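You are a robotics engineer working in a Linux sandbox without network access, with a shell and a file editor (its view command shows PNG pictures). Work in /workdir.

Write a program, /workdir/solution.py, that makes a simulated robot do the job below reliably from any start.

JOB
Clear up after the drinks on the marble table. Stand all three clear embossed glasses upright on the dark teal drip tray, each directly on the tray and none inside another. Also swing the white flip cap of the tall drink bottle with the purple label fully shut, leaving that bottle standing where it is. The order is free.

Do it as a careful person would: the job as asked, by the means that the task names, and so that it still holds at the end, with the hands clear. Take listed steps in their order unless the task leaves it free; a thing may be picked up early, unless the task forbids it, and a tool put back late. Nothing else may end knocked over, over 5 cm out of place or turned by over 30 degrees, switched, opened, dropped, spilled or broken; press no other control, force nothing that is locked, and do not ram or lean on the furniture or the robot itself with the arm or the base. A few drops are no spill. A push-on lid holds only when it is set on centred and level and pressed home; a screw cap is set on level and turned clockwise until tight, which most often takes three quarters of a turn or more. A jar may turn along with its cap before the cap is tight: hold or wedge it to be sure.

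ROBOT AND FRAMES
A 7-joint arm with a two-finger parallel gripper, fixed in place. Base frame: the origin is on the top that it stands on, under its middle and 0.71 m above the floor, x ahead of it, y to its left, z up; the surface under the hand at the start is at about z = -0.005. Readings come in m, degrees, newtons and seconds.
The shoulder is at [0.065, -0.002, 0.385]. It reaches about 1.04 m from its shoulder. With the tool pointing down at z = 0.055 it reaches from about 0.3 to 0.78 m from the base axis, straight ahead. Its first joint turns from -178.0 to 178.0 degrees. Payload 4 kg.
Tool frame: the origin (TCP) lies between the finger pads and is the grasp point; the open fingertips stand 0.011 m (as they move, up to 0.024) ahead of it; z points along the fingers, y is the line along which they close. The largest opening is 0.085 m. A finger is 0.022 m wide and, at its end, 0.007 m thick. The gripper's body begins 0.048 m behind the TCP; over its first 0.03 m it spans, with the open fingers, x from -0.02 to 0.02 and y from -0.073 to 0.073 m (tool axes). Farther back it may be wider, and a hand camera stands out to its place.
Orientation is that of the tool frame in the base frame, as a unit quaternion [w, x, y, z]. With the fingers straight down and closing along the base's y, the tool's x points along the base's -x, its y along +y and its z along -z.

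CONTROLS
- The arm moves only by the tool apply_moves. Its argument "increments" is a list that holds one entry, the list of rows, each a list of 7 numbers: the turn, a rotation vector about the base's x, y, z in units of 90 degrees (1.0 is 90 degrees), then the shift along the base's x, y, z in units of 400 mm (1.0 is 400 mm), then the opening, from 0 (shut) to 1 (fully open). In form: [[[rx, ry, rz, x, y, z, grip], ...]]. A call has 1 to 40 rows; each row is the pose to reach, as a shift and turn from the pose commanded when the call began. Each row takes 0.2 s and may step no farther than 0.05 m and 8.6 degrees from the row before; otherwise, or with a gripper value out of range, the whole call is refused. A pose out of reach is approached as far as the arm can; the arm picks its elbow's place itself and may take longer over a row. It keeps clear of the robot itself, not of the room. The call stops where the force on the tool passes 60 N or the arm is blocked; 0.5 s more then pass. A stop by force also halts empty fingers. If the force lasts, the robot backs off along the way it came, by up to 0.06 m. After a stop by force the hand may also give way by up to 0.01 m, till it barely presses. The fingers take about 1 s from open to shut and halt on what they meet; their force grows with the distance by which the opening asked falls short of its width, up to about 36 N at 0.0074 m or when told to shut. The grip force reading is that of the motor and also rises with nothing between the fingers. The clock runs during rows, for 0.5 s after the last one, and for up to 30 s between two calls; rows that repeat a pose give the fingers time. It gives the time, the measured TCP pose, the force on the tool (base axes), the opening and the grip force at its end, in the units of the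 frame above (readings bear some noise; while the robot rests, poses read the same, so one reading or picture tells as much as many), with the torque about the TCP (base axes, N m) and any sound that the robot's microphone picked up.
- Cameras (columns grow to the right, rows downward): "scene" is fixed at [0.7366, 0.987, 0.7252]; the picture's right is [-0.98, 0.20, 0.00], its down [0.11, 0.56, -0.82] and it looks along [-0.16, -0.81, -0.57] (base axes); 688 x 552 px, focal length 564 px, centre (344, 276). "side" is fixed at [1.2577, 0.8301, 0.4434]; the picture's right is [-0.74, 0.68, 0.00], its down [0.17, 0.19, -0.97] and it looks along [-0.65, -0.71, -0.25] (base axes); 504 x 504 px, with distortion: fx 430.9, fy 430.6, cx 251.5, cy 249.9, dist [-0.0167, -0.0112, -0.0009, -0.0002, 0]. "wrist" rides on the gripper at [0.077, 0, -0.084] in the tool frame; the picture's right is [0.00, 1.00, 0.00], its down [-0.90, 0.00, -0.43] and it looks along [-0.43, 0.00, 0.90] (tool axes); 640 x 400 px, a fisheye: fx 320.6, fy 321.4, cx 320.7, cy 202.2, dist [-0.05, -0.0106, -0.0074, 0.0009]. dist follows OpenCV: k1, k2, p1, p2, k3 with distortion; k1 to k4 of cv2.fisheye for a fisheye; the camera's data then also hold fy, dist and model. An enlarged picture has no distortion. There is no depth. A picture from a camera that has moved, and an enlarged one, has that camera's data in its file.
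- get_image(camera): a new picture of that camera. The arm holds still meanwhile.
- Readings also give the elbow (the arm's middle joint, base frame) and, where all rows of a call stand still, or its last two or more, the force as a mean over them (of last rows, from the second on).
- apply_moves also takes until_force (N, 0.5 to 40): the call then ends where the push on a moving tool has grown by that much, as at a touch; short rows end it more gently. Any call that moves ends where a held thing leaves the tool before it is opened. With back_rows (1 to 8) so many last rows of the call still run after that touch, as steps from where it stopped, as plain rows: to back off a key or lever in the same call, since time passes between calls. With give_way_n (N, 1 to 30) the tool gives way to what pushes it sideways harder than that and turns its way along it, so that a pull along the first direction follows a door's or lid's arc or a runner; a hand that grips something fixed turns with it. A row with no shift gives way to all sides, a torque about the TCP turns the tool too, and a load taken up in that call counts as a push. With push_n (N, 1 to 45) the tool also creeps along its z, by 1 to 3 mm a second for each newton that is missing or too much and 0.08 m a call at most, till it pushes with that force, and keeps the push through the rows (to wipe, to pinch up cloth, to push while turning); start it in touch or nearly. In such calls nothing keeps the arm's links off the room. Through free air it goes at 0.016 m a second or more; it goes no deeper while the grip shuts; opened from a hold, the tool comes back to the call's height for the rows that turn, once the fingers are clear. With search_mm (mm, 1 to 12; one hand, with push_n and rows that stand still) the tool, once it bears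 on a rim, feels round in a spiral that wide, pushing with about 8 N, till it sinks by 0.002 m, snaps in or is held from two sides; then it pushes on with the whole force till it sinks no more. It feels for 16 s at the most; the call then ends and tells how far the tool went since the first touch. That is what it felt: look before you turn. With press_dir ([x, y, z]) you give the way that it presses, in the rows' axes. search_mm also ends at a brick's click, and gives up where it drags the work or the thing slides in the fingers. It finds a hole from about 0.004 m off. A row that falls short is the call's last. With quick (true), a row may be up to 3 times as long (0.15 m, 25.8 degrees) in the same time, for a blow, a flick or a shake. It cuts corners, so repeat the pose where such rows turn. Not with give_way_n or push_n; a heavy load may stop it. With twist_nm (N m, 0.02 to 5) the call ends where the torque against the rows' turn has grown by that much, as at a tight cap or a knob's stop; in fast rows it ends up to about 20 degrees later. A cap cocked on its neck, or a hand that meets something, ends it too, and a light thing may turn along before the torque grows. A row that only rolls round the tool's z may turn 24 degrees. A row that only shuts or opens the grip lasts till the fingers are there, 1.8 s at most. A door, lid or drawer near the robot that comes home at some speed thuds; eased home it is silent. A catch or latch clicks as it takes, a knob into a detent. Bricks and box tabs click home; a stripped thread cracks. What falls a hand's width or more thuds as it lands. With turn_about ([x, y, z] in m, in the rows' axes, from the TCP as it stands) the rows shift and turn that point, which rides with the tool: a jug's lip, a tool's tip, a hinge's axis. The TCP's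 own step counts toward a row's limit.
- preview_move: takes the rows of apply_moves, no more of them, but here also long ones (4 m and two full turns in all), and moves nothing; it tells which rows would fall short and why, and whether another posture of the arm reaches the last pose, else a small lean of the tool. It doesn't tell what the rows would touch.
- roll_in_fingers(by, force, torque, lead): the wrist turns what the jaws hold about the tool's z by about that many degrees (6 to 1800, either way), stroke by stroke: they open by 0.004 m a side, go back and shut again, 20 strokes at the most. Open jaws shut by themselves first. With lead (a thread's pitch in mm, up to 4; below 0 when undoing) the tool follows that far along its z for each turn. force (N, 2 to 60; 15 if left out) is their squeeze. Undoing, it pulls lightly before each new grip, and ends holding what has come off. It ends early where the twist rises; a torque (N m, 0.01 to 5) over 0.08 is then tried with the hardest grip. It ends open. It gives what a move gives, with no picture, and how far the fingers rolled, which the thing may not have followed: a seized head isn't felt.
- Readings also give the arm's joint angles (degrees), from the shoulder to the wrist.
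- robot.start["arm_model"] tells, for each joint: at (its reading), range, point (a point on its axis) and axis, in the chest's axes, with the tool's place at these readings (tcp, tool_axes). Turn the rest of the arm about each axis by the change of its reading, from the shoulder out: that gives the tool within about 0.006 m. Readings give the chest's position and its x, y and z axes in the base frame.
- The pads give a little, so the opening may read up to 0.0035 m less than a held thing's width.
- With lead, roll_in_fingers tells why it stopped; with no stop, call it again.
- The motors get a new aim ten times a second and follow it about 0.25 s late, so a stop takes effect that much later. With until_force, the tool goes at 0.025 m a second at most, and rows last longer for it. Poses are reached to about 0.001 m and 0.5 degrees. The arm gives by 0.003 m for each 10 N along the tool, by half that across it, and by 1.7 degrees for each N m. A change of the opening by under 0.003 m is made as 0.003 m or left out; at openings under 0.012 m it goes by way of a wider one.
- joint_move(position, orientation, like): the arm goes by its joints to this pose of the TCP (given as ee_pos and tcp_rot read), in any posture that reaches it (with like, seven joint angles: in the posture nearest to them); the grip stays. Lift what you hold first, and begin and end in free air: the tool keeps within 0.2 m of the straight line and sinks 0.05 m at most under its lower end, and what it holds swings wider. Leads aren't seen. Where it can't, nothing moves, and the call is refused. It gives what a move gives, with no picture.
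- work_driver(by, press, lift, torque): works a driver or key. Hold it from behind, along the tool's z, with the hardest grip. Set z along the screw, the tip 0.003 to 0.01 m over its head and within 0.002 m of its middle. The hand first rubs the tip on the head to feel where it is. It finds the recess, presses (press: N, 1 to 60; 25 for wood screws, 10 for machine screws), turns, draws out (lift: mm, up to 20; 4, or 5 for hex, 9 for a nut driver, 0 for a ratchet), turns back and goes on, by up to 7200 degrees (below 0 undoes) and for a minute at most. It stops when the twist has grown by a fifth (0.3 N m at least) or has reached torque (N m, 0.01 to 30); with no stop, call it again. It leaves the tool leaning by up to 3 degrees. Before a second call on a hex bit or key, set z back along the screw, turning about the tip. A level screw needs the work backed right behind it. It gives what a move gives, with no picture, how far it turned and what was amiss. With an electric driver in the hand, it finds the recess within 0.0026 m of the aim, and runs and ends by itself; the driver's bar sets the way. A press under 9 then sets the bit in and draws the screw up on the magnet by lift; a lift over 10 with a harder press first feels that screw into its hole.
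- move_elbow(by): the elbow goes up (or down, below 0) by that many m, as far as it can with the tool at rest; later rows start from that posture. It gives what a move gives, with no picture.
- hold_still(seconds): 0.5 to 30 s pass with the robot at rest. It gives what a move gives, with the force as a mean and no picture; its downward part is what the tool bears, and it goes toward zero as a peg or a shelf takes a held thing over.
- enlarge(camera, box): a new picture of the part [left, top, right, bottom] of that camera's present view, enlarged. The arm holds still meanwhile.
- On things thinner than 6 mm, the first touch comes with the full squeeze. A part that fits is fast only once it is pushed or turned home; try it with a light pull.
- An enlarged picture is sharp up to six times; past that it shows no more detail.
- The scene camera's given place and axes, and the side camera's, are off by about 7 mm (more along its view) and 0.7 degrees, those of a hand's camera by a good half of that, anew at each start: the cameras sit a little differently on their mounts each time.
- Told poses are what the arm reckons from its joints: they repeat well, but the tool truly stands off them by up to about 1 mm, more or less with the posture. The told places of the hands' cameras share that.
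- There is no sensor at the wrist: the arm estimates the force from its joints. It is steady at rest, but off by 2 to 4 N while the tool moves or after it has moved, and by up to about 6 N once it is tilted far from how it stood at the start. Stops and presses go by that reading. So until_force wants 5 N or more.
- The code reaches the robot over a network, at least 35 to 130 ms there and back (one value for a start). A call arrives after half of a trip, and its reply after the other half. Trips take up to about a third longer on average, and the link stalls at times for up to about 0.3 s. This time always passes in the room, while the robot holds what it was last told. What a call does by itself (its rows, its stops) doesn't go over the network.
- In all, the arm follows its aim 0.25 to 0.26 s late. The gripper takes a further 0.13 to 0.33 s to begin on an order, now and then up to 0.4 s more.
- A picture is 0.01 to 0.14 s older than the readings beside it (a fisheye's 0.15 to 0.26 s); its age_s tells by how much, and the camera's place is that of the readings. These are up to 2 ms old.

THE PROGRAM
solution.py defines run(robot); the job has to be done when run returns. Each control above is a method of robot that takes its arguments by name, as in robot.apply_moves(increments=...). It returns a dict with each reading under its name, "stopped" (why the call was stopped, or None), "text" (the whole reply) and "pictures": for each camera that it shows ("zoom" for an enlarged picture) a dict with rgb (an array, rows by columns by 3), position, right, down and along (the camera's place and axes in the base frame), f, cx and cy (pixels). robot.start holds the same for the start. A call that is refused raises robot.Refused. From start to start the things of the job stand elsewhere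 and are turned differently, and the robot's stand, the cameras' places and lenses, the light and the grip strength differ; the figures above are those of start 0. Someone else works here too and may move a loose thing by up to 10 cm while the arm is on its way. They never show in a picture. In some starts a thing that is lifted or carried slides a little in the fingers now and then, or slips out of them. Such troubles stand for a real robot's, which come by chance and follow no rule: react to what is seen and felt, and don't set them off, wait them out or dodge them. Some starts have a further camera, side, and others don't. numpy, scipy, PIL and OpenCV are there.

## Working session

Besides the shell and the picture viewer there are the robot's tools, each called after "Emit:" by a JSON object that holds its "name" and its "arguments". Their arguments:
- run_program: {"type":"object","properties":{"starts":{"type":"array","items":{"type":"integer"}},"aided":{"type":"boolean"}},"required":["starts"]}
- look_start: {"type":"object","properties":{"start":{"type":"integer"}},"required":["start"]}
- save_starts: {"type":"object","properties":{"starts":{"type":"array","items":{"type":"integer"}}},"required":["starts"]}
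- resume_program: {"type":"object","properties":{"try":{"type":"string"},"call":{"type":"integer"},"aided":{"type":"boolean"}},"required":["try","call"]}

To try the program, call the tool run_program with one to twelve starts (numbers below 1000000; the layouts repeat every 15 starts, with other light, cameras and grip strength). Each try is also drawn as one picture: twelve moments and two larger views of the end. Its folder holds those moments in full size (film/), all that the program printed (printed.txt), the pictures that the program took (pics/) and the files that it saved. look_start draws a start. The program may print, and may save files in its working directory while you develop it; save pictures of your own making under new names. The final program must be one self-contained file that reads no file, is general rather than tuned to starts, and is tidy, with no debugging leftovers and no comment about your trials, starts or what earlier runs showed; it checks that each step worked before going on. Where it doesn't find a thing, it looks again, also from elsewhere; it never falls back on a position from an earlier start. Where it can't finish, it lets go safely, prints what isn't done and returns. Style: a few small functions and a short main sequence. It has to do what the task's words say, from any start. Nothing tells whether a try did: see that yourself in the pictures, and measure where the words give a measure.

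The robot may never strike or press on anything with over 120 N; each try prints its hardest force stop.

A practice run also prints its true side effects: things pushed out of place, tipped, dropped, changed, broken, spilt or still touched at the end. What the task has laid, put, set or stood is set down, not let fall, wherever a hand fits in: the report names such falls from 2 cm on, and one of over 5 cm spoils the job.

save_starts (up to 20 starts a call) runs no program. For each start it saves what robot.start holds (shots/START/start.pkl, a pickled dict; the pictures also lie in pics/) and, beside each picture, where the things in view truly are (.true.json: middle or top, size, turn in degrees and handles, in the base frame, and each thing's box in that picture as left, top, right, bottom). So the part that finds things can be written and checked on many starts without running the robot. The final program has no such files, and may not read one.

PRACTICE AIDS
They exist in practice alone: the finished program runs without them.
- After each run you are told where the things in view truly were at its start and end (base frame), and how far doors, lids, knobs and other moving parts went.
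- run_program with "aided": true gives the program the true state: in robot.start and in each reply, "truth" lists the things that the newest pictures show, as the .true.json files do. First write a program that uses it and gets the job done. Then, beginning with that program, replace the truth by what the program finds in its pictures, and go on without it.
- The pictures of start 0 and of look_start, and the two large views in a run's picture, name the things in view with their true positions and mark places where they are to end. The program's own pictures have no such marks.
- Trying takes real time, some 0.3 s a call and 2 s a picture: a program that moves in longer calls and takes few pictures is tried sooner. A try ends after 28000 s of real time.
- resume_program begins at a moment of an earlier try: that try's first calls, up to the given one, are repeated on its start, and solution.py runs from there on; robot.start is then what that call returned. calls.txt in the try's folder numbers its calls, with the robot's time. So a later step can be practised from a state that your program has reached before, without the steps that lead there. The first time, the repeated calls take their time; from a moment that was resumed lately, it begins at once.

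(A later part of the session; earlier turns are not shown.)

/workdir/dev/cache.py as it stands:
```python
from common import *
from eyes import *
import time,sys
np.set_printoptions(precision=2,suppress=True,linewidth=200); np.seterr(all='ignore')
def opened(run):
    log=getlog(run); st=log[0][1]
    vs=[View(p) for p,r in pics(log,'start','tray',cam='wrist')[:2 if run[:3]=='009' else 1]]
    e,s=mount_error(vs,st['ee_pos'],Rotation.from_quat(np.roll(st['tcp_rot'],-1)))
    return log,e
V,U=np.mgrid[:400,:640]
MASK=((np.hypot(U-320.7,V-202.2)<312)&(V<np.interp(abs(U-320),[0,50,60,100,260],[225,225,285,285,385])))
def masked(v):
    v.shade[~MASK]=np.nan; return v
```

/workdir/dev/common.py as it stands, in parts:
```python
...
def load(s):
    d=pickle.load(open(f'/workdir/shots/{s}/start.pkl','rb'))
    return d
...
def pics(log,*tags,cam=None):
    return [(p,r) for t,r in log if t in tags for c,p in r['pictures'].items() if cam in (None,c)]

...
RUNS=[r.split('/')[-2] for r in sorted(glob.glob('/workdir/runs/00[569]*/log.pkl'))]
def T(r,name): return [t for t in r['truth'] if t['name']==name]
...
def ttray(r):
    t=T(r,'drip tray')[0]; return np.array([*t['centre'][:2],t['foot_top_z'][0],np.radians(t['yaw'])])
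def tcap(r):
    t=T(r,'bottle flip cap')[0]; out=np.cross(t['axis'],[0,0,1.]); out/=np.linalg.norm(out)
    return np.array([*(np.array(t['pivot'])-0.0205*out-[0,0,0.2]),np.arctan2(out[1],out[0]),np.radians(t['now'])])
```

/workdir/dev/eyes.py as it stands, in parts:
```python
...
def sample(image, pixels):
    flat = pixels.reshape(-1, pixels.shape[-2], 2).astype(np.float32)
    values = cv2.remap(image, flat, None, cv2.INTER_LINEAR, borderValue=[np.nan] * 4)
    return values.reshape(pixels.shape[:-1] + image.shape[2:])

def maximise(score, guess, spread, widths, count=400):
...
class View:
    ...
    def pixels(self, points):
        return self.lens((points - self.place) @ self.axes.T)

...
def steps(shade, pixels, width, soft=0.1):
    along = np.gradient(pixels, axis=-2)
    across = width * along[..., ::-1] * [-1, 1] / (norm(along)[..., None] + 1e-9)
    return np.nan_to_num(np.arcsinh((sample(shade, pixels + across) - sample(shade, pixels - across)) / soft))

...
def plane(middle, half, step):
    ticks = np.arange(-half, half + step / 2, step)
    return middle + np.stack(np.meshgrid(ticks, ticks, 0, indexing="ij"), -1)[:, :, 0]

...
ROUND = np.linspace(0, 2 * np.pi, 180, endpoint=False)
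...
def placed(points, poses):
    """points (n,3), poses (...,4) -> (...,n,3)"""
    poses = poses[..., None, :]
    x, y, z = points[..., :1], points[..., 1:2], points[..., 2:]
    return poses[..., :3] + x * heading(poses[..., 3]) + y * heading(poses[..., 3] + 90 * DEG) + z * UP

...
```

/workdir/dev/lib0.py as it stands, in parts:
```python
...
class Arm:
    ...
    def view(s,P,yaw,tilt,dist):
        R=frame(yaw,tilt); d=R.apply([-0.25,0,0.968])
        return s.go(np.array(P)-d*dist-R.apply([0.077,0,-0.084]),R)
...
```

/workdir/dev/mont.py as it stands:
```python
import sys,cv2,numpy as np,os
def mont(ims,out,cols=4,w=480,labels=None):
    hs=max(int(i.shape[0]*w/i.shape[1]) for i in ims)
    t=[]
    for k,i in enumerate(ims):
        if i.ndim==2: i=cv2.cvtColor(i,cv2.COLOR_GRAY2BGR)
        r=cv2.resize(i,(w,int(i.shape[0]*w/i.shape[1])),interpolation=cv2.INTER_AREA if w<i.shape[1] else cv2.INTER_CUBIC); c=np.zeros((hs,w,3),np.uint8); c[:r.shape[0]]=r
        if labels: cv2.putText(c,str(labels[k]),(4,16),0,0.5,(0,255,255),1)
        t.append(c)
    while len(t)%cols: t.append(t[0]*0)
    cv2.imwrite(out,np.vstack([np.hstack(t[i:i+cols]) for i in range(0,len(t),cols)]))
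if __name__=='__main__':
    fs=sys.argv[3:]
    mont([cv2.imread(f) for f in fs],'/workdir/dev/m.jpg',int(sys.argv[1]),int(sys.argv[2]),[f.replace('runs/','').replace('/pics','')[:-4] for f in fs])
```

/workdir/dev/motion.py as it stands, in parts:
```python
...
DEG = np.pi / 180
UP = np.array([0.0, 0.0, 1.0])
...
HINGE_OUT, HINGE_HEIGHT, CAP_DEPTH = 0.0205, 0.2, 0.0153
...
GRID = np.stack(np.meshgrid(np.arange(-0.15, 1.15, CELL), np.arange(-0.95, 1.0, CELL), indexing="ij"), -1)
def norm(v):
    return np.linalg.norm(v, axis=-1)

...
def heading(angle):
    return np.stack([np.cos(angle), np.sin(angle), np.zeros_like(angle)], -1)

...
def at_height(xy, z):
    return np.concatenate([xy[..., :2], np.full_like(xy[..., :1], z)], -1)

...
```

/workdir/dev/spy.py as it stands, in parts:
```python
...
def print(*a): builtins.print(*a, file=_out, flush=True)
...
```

View /workdir/dev/m.jpg

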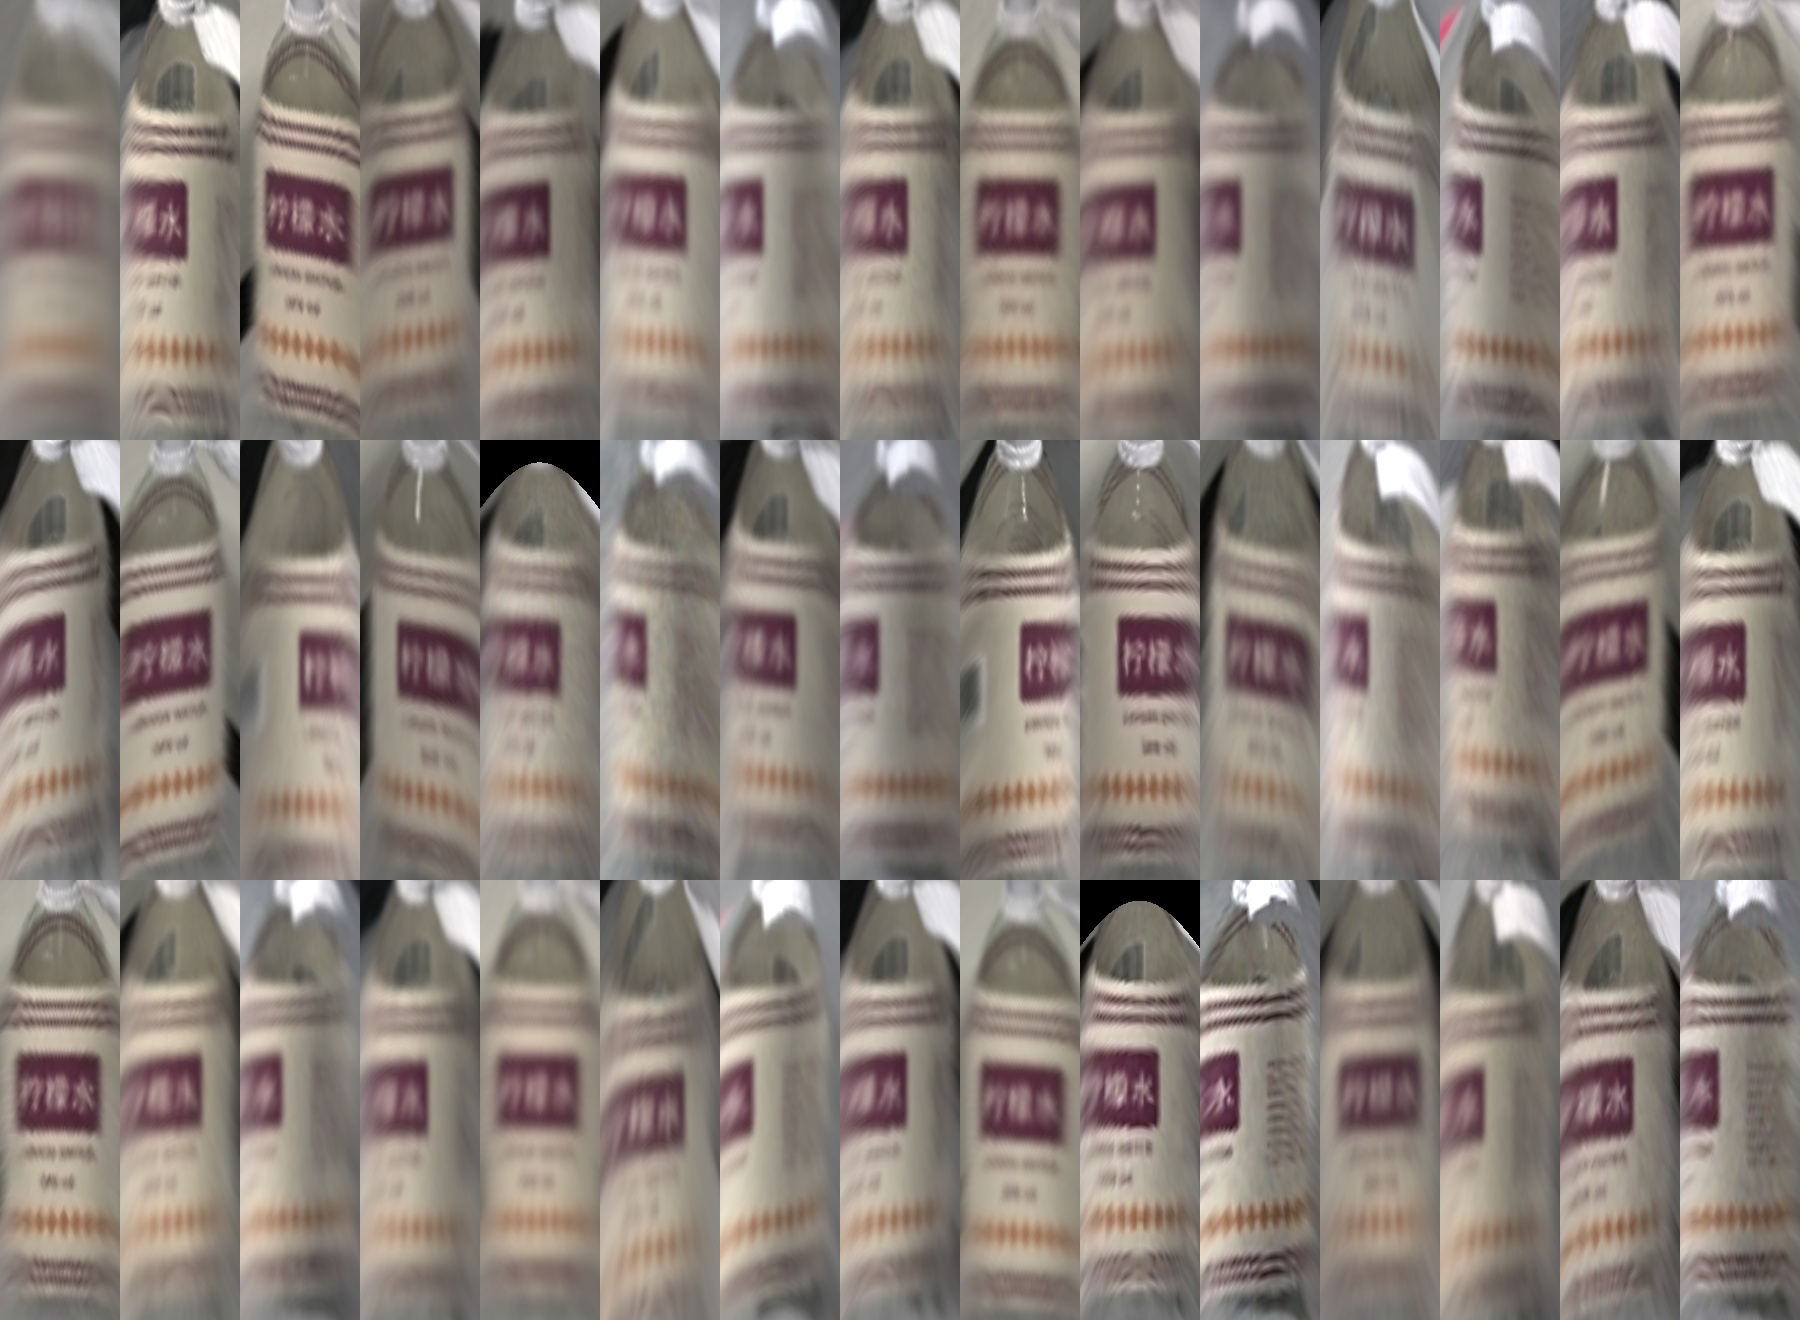

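```bash
cd /workdir/dev && cat >> eyes.py <<'E'

CREAM, PURPLE, ORANGE = (0.07, 0.08), (0.36, -0.12), (0.17, 0.16)
LABEL_BANDS = [(0.022, CREAM), (0.047, ORANGE), (0.07, CREAM), (0.085, CREAM), (0.107, PURPLE), (0.122, PURPLE), (0.143, CREAM), (0.158, CREAM)]
def label_map(view, feet):
    colour = np.log(cv2.GaussianBlur(view.pic["rgb"].astype(np.float32), (0, 0), 1.2) + 4)
    tint = -np.diff(colour) + 0 * view.shade[..., None]
    tint -= np.nanmedian(tint, (0, 1))
    towards = np.arctan2(*(view.place - feet).T[1::-1]).T
    return np.mean([np.nan_to_num(np.exp(-(norm(sample(tint, view.pixels(feet + 0.0345 * heading(towards + a) + z * UP)) - hue) / (0.55 * norm(hue))) ** 2)) for z, hue in LABEL_BANDS for a in (-0.6, 0, 0.6)], 0)
E
cat > p7.py <<'E'
from cache import *
from mont import mont
ims=[]
for run in RUNS:
    log,e=opened(run); t=time.time()
    ps=pics(log,'survey'); b=tcap(ps[-1][1])
    P=plane(np.array([0.2,0,-.005]),0.9,0.006)[100:]
    maps=np.array([ndimage.maximum_filter(label_map(masked(View(p,e)),P),2) for p,r in ps])
    S=np.sort(maps,0)[::-1]; tot=S[:2].mean(0)
    near=norm(P[...,:2]-b[:2]); k=np.unravel_index(tot.argmax(),tot.shape)
    f=np.unravel_index((tot*(near>0.06)).argmax(),tot.shape)
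    print(run,S[:4,k[0],k[1]],(P[k]-b[:3])*1000,'false',S[:4,f[0],f[1]],P[f][:2]-b[:2],round(time.time()-t,1),flush=True)
    ims.append(np.clip(tot*400,0,255).astype(np.uint8)[::-1,::-1])
E
python3 p7.py
```

```text
005_start0 [0.79 0.73 0.71 0.64] [ 0.12 -0.95 -1.  ] false [0.52 0.31 0.28 0.25] [0.05 0.03] 1.2
005_start14 [0.87 0.76 0.63 0.41] [ 3.1   3.23 -5.  ] false [0.43 0.37 0.16 0.09] [0.03 0.06] 1.1
006_start1 [0.89 0.89 0.74 0.69] [ 2.61 -2.6   0.  ] false [0.43 0.41 0.32 0.18] [ 0.05 -0.03] 1.1
006_start2 [0.85 0.82 0.75 0.72] [ 5.46  5.61 -4.  ] false [0.55 0.35 0.27 0.21] [0.05 0.03] 1.1
006_start3 [0.85 0.78 0.75 0.68] [-1.7   6.71  2.  ] false [0.51 0.35 0.24 0.23] [0.06 0.02] 1.2
006_start4 [0.81 0.73 0.63 0.59] [ 6.24 -0.05 -5.  ] false [0.46 0.34 0.24 0.23] [ 0.06 -0.  ] 1.2
006_start5 [0.84 0.84 0.75 0.69] [ 4.2 10.5 -3. ] false [0.41 0.4  0.19 0.02] [ 0.06 -0.  ] 1.2
006_start6 [0.88 0.84 0.62 0.59] [-5.66 13.87  4.  ] false [0.45 0.29 0.24 0.2 ] [0.05 0.04] 1.3
006_start7 [0.8  0.78 0.78 0.5 ] [-3.59  3.5   1.  ] false [0.43 0.29 0.26 0.15] [0.04 0.05] 1.2
006_start8 [0.87 0.86 0.61 0.5 ] [-10.39   3.46   1.  ] false [0.46 0.31 0.24 0.16] [0.06 0.02] 1.2
009_start10 [0.87 0.75 0.69 0.68] [ 8.3   4.71 -5.  ] false [0.48 0.34 0.3  0.25] [0.06 0.02] 1.2
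009_start11 [0.72 0.69 0.69 0.46] [-0.82  7.52  1.  ] false [0.47 0.25 0.18 0.15] [0.04 0.05] 1.2
009_start12 [0.91 0.88 0.71 0.4 ] [-9.7  -2.29  1.  ] false [0.39 0.37 0.28 0.04] [ 0.03 -0.06] 1.2
009_start13 [0.86 0.81 0.77 0.6 ] [ 6.02 11.53 -4.  ] false [0.42 0.4  0.3  0.13] [0.06 0.02] 1.2
009_start15 [0.82 0.78 0.7  0.68] [ 0.02 11.13  0.  ] false [0.41 0.39 0.19 0.02] [ 0.05 -0.05] 1.2
009_start16 [0.8  0.77 0.76 0.7 ] [ 2.61  3.4  -3.  ] false [0.54 0.43 0.4  0.27] [0.06 0.02] 1.2
009_start17 [0.84 0.81 0.78 0.74] [-0.54  5.61  1.  ] false [0.5  0.34 0.27 0.22] [0.05 0.03] 1.2
009_start19 [0.88 0.86 0.69 0.63] [ 0.24 -0.05 -4.  ] false [0.44 0.41 0.26 0.02] [ 0.05 -0.04] 1.2
009_start21 [0.87 0.86 0.76 0.65] [ 6.34  1.87 -4.  ] false [0.57 0.34 0.27 0.2 ] [0.05 0.03] 1.2
009_start23 [0.74 0.67 0.55 0.53] [ 7.61  9.46 -5.  ] false [0.47 0.36 0.32 0.24] [0.06 0.03] 1.2
009_start27 [0.87 0.76 0.69 0.59] [ 8.3  -2.29 -5.  ] false [0.55 0.4  0.27 0.23] [0.05 0.03] 1.2
009_start9 [0.86 0.72 0.67 0.6 ] [-3.7   8.71  2.  ] false [0.47 0.35 0.3  0.21] [0.06 0.03] 1.2
```

```bash
cd /workdir/dev && cat > capdata.py <<'E'
from cache import *
D=[]
for run in RUNS:
    log,e=opened(run); d={'run':run}
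    for tag,cam in(('cap','zoom'),('shut','zoom'),('beside','wrist')):
        d[tag]=[(View(p,e),tcap(r)) for p,r in pics(log,tag,cam=cam)]
    D.append(d)
pickle.dump(D,open('cap.pkl','wb'))
E
python3 capdata.py; cat > v6.py <<'E'
from cache import *
from mont import mont
D=pickle.load(open('cap.pkl','rb')); ims=[]
for d in D[::2]:
    for v,b in d['cap']:
        c=v.pixels(b[:3]+.21*UP+.02*heading(b[3])).astype(int); h=int(.052*v.pic['f']/norm(v.place-b[:3]-.2*UP))
        im=v.pic['rgb'][max(0,c[1]-h):c[1]+h,c[0]-h:c[0]+h,::-1]; ims.append(np.clip(im*1.3,0,255).astype(np.uint8))
mont(ims,'m.jpg',6,320)
E
python3 v6.py
```

```text
(no output)
```

View /workdir/dev/m.jpg

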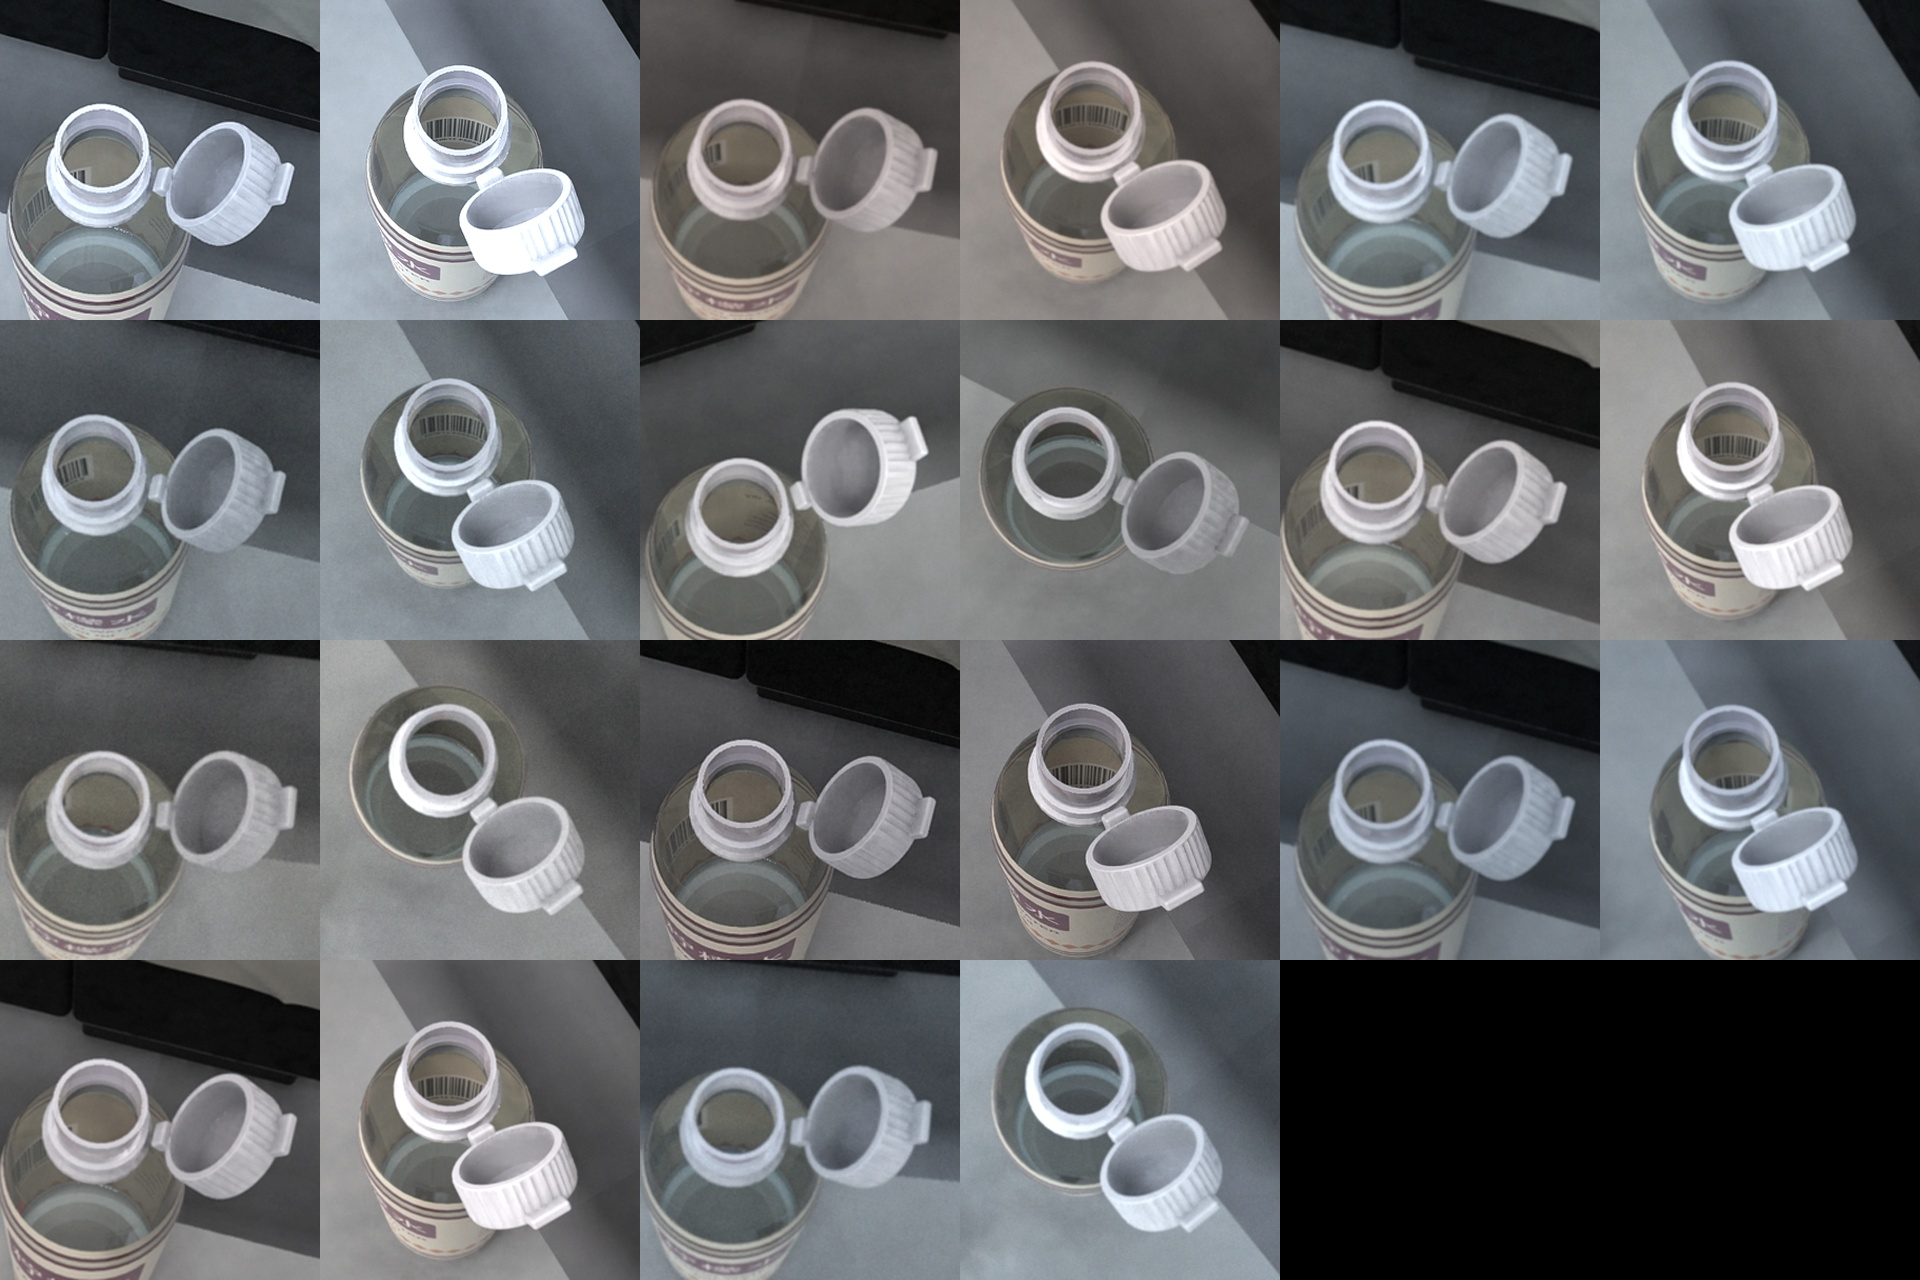

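```bash
cd /workdir/dev && cat >> eyes.py <<'E'

def circles(*rings):
    """rings: (radius, height, sense)"""
    return np.array([radius * heading(sense * ROUND[::5]) + z * UP for radius, z, sense in rings])

HINGE = np.array([HINGE_OUT, 0, HINGE_HEIGHT])
def swung(curves, angle):
    return HINGE + (curves - HINGE) @ Rotation.from_euler("y", angle).as_matrix().T

def contrast(views, curves, poses, width, soft=0.1):
    points = placed(curves, poses[:, None])
    return np.mean([steps(v.shade, v.pixels(points), width * v.pic["f"] / norm(v.place - points[0, 0, 0]), soft).mean((1, 2)) for v in views], 0)
E
cat > p8.py <<'E'
from cache import *
D=pickle.load(open('cap.pkl','rb'))
N=[[.0145,.213,-1],[.0125,.213,1],[.018,.192,-1]]; C=[[.017,.199,-1],[.0147,.199,1],[.017,.215,-1]]
items=[x for d in D for x in d['cap']]
for it in range(3):
    M=np.r_[circles(*N),swung(circles(*C),128*DEG)]
    F=[maximise(lambda t,w:contrast([v],M,t,w),b[:4],[.002,.002,0,.05],(.002,.0004),200) for v,b in items]
    E=np.array([np.r_[f-b[:4],s] for (f,s),(v,b) in zip(F,items)])*[1e3,1e3,1e3,1/DEG,1]
    print(E.mean(0),E.std(0),E.min(0),E.max(0))
    for L,ang in((N,0),(C,128*DEG)):
        for c in L:
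            best=max((np.mean([contrast([v],swung(circles((c[0]+dr,c[1]+dz,c[2])),ang),f[None],.0004)[0] for (f,s),(v,b) in zip(F,items)]),c[0]+dr,c[1]+dz) for dr in np.arange(-5,6)*.0002 for dz in np.arange(-5,6)*.0005)
            c[:2]=best[1:]; print('  ',np.array(best)*[1,1e3,1e3])
items=[x for d in D for x in d['shut'] if x[1][4]<.03]
L=[[.017,.215,-1],[.0178,.192,-1]]
for it in range(2):
    F=[maximise(lambda t,w:contrast([v],circles(*L),t,w),b[:4],[.002,.002,0,0],(.002,.0004),200) for v,b in items]
    E=np.array([np.r_[f-b[:4],s] for (f,s),(v,b) in zip(F,items)])*[1e3,1e3,1e3,1/DEG,1]
    print(E.mean(0),E.std(0),E.min(0),E.max(0))
    for c in L:
        best=max((np.mean([contrast([v],circles((c[0]+dr,c[1]+dz,c[2])),f[None],.0004)[0] for (f,s),(v,b) in zip(F,items)]),c[0]+dr,c[1]+dz) for dr in np.arange(-5,6)*.0002 for dz in np.arange(-5,6)*.0005)
        c[:2]=best[1:]; print('  ',np.array(best)*[1,1e3,1e3])
E
time python3 p8.py
```

```text
[-1.15 -0.6  -0.    9.6   0.77] [1.28 1.2  0.   7.7  0.07] [-3.53 -4.07 -0.   -8.51  0.6 ] [ 3.6   2.54  0.   24.07  0.96]
   [  1.51  14.3  212.5 ]
   [  1.9  12.5 212.5]
   [  1.21  17.8  193.5 ]
   [  0.28  17.   198.  ]
   [  0.13  13.7  198.  ]
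   [ -0.02  16.8  213.5 ]
[-1.1  -0.64  0.    5.11  0.89] [1.27 1.19 0.   1.8  0.06] [-3.46 -4.06 -0.    2.67  0.76] [ 3.64  2.48  0.   10.25  1.03]
   [  1.52  14.3  212.5 ]
   [  1.91  12.5  212.5 ]
   [  1.21  17.8  193.5 ]
   [  0.47  17.   198.  ]
   [  0.3  13.1 198. ]
   [ -0.   17.8 211.5]
[-1.12 -0.65  0.    4.18  0.93] [1.27 1.19 0.   0.8  0.06] [-3.46 -4.06  0.    2.22  0.82] [3.64 2.48 0.   5.96 1.05]
   [  1.52  14.3  212.5 ]
   [  1.91  12.5  212.5 ]
   [  1.21  17.8  193.5 ]
   [  0.49  16.8  198.  ]
   [  0.41  12.9  198.  ]
   [  0.01  18.8  210.5 ]
[-1.25 -0.88  0.    0.    1.32] [1.24 1.29 0.   0.   0.11] [-3.59 -3.91  0.   -0.    1.14] [1.87 1.93 0.   0.   1.53]
   [  1.71  16.8  215.  ]
   [  0.93  17.8  192.5 ]
[-1.28 -0.93  0.    0.    1.34] [1.24 1.28 0.   0.   0.11] [-3.66 -3.93  0.   -0.    1.12] [1.87 1.87 0.   0.   1.56]
   [  1.72  16.8  215.  ]
   [  0.93  17.8  193.  ]
real	0m20.855s
user	0m19.753s
sys	0m1.304s
```

```bash
cd /workdir/dev && cat > v7.py <<'E'
from cache import *
from mont import mont
D=pickle.load(open('cap.pkl','rb')); ims=[]
N=[[.0143,.2125,-1],[.0125,.2125,1],[.0178,.1935,-1]]; C=[[.017,.199,-1],[.0147,.199,1],[.017,.215,-1]]
for d in D[::4]:
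    for v,b in d['cap']:
        print(b[3:]/DEG)
        f,_=maximise(lambda t,w:contrast([v],circles(*N),t,w),b[:4],[.002,.002,0,0],(.002,.0004),200)
        c=v.pixels(b[:3]+.21*UP+.02*heading(b[3])).astype(int); h=int(.045*v.pic['f']/norm(v.place-b[:3]-.2*UP))
        im=cv2.resize(v.pic['rgb'][c[1]-h:c[1]+h,c[0]-h:c[0]+h,::-1],None,fx=3,fy=3)
        for uv in v.pixels(placed(np.r_[circles(*N),swung(circles(*C),b[4])],f)).reshape(-1,2): cv2.circle(im,tuple(((uv-c+h)*3+1).round().astype(int)),2,(0,0,255),-1)
        ims.append(im)
mont(ims,'m.jpg',4,480)
E
python3 v7.py
```

```text
[-128.93  128.  ]
[-128.93  128.  ]
[-135.81  128.  ]
[-135.81  128.  ]
[-88.85 128.  ]
[-88.85 128.  ]
[-135.81  128.  ]
[-135.81  128.  ]
[-131.35  128.  ]
[-131.35  128.  ]
[-135.81  128.  ]
[-135.81  128.  ]
```

View /workdir/dev/m.jpg

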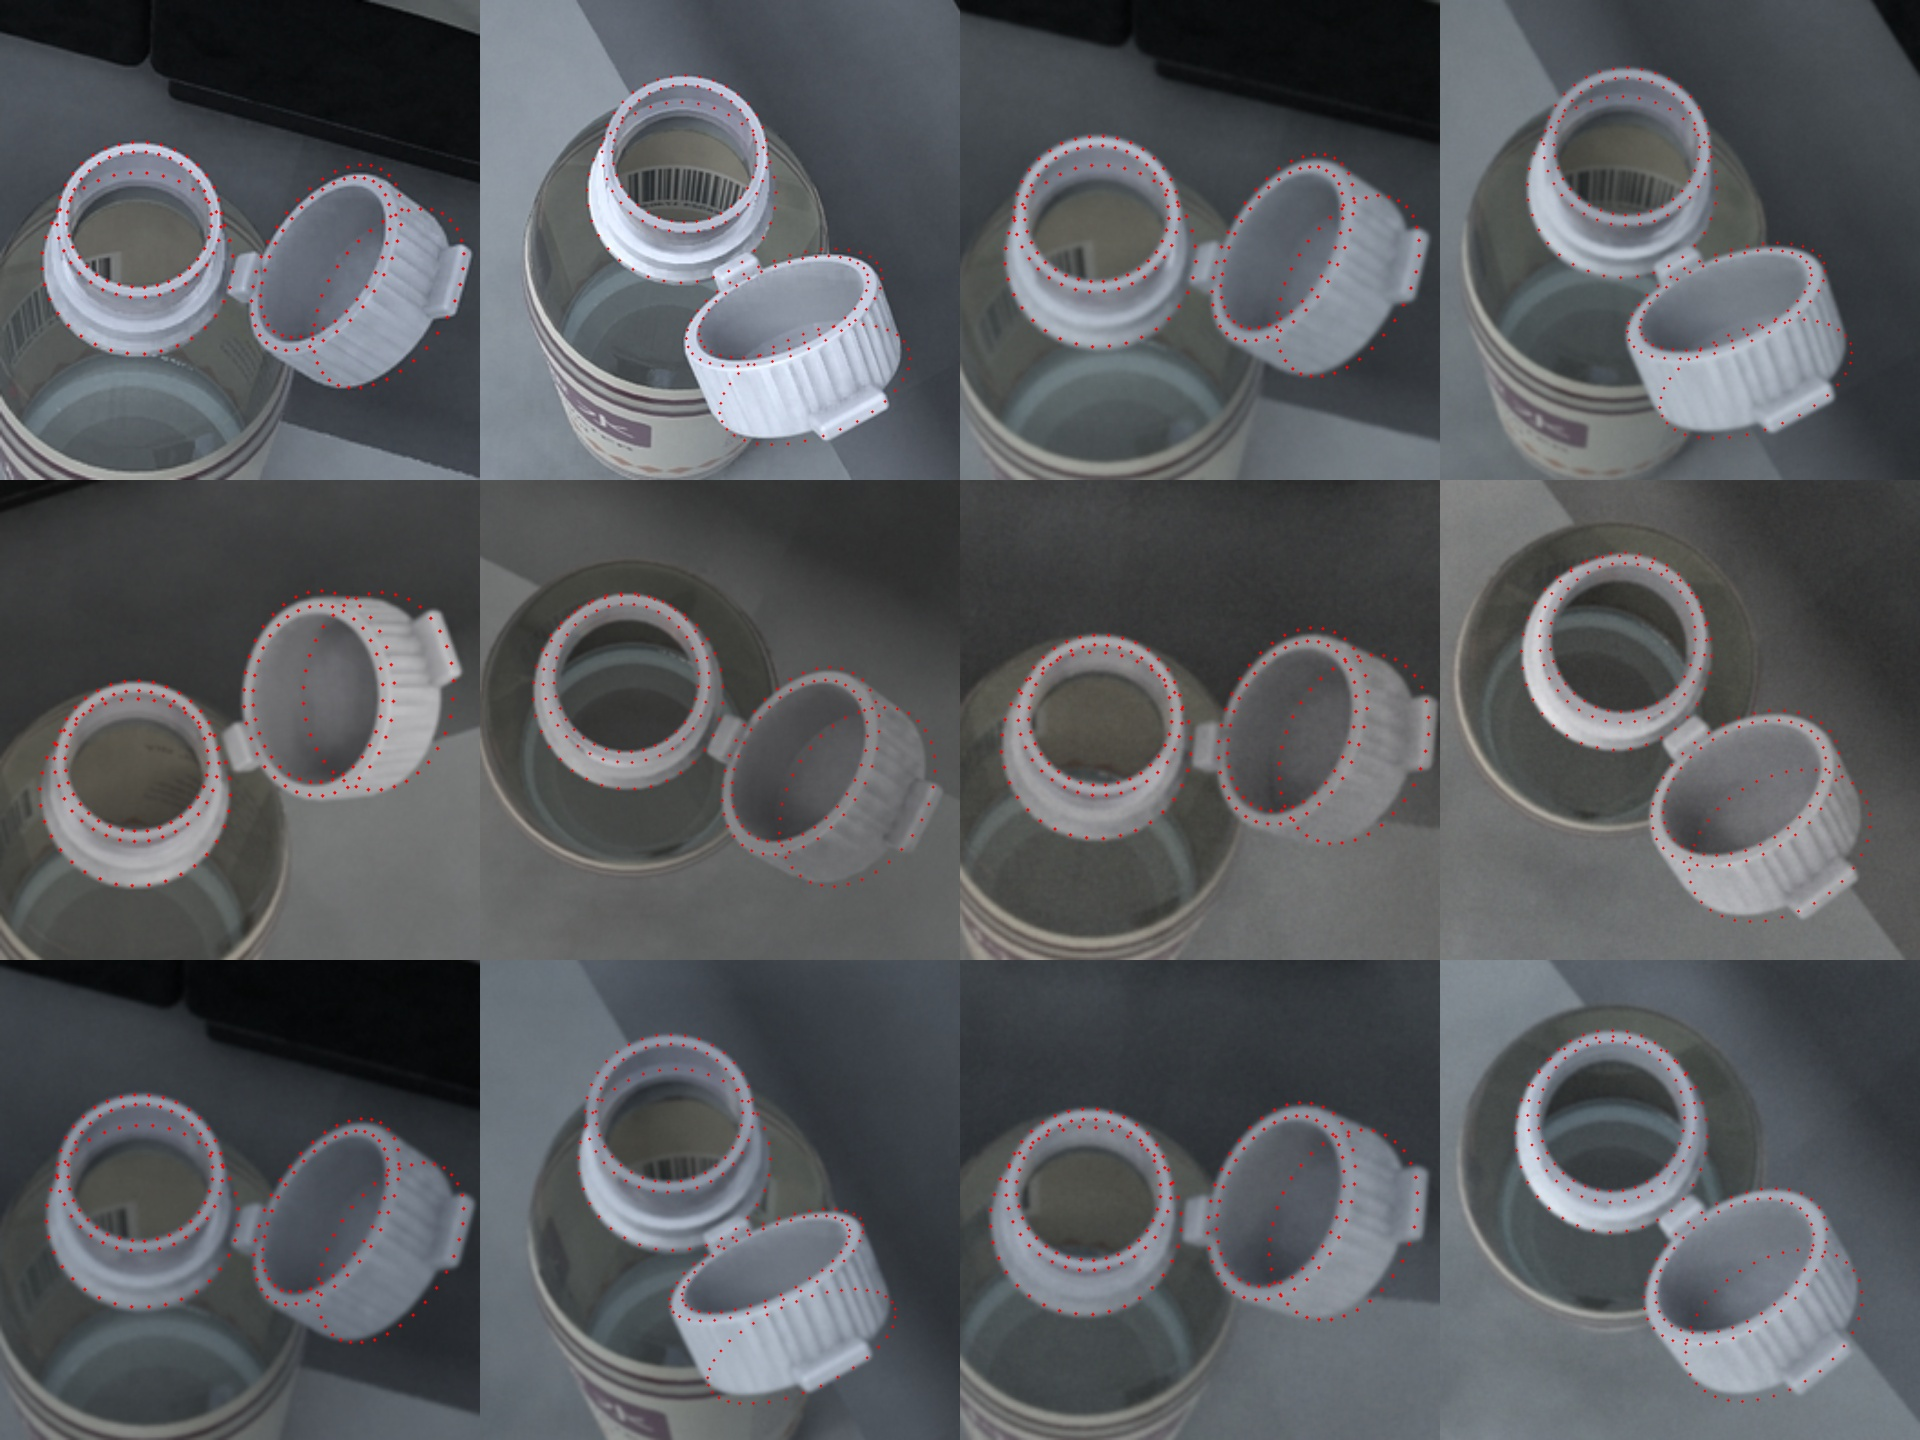

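```bash
cd /workdir/dev && cat > p9.py <<'E'
from cache import *
D=pickle.load(open('cap.pkl','rb'))
N=[[.0143,.2125,-1],[.0125,.2125,1],[.0178,.1935,-1]]; C=[[.0163,.199,-1],[.0143,.199,1],[.016,.215,-1]]
items=[x for d in D for x in d['cap']]
F=[maximise(lambda t,w:contrast([v],circles(*N),t,w),b[:4],[.002,.002,0,0],(.002,.0004),200) for v,b in items]
for c in C:
    def sc(T,w):
        M=np.array([swung(circles((t[0],t[1],c[2]))+[t[2],t[3],0],128*DEG+t[4])[0] for t in T])
        return np.mean([steps(v.shade,v.pixels(placed(M,f)),w*v.pic['f']/.24).mean(-1) for (f,s),(v,b) in zip(F,items)],0)
    x,s=maximise(sc,np.array([*c[:2],0,0,0]),[.0005,.001,.001,.0005,0],(.001,.0004),200); print(x*[1e3,1e3,1e3,1e3,1/DEG],s)
    x,s=maximise(sc,np.array([*c[:2],0,0,0]),[.0005,.001,.001,.0005,.03],(.001,.0004),200); print(x*[1e3,1e3,1e3,1e3,1/DEG],s)
E
time python3 p9.py
```

```text
[ 14.49 200.23   1.57  -0.01   0.  ] 1.6119952
[ 14.49 200.24   1.57  -0.01  -0.01] 1.6119511
[  7.6  200.78  18.37   2.97   0.  ] 0.54722875
[ 14.77 201.38   4.69  -0.23 -12.64] 0.83987063
[ 14.56 200.43   1.82   0.01   0.  ] 1.6025349
[ 14.63 200.86   2.33   0.28  -0.29] 1.5743238
real	0m4.407s
user	0m4.448s
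sys	0m0.160s
```

```bash
cd /workdir/dev && sed -i 's/C=\[\[.0163,.199,-1\],\[.0143,.199,1\],\[.016,.215,-1\]\]/C=[[.0168,.2,1],[.0145,.2,-1],[.0168,.215,1]]/' p9.py && python3 p9.py
```

```text
[ 17.12 200.23   1.15  -0.21   0.  ] 1.3246181
[ 17.09 200.16   1.15  -0.21   0.21] 1.3255502
[ 14.49 200.23   1.57  -0.01   0.  ] 1.6122336
[ 14.49 200.23   1.56  -0.01  -0.01] 1.6121223
[ 16.98 214.15   1.52  -0.01   0.  ] 0.7772366
[ 17.05 214.37   1.69   0.01  -0.65] 0.7805531
```

```bash
cd /workdir/dev && cat > p10.py <<'E'
from cache import *
from mont import mont
ims=[]
for run in RUNS[:12]:
    log,e=opened(run); t=time.time()
    ps=pics(log,'survey'); tr=ttray(ps[0][1])
    P=at_height(GRID,tr[2]); B=[]
    for p,r in ps:
        v=masked(View(p,e))
        colour = np.log(cv2.GaussianBlur(v.pic["rgb"].astype(np.float32), (0, 0), 1.2) + 4)
        tint = -np.diff(colour) + 0 * v.shade[..., None]; tint -= np.nanmedian(tint, (0, 1))
        busy=norm(tint)+3*np.hypot(*np.gradient(v.shade))
        B.append(ndimage.gaussian_filter(sample(busy,v.pixels(P)),1.5,truncate=2))
    m=np.fmin.reduce(B)
    im=cv2.cvtColor(np.clip(np.nan_to_num(m,nan=0)*1500,0,255).astype(np.uint8),8); im[m>.1]=(0,0,255); im[np.isnan(m)]=(255,0,0)
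    ims.append(im[::-1,::-1])
mont(ims,'m.jpg',3,640,RUNS)
E
python3 p10.py
```

```text
(no output)
```

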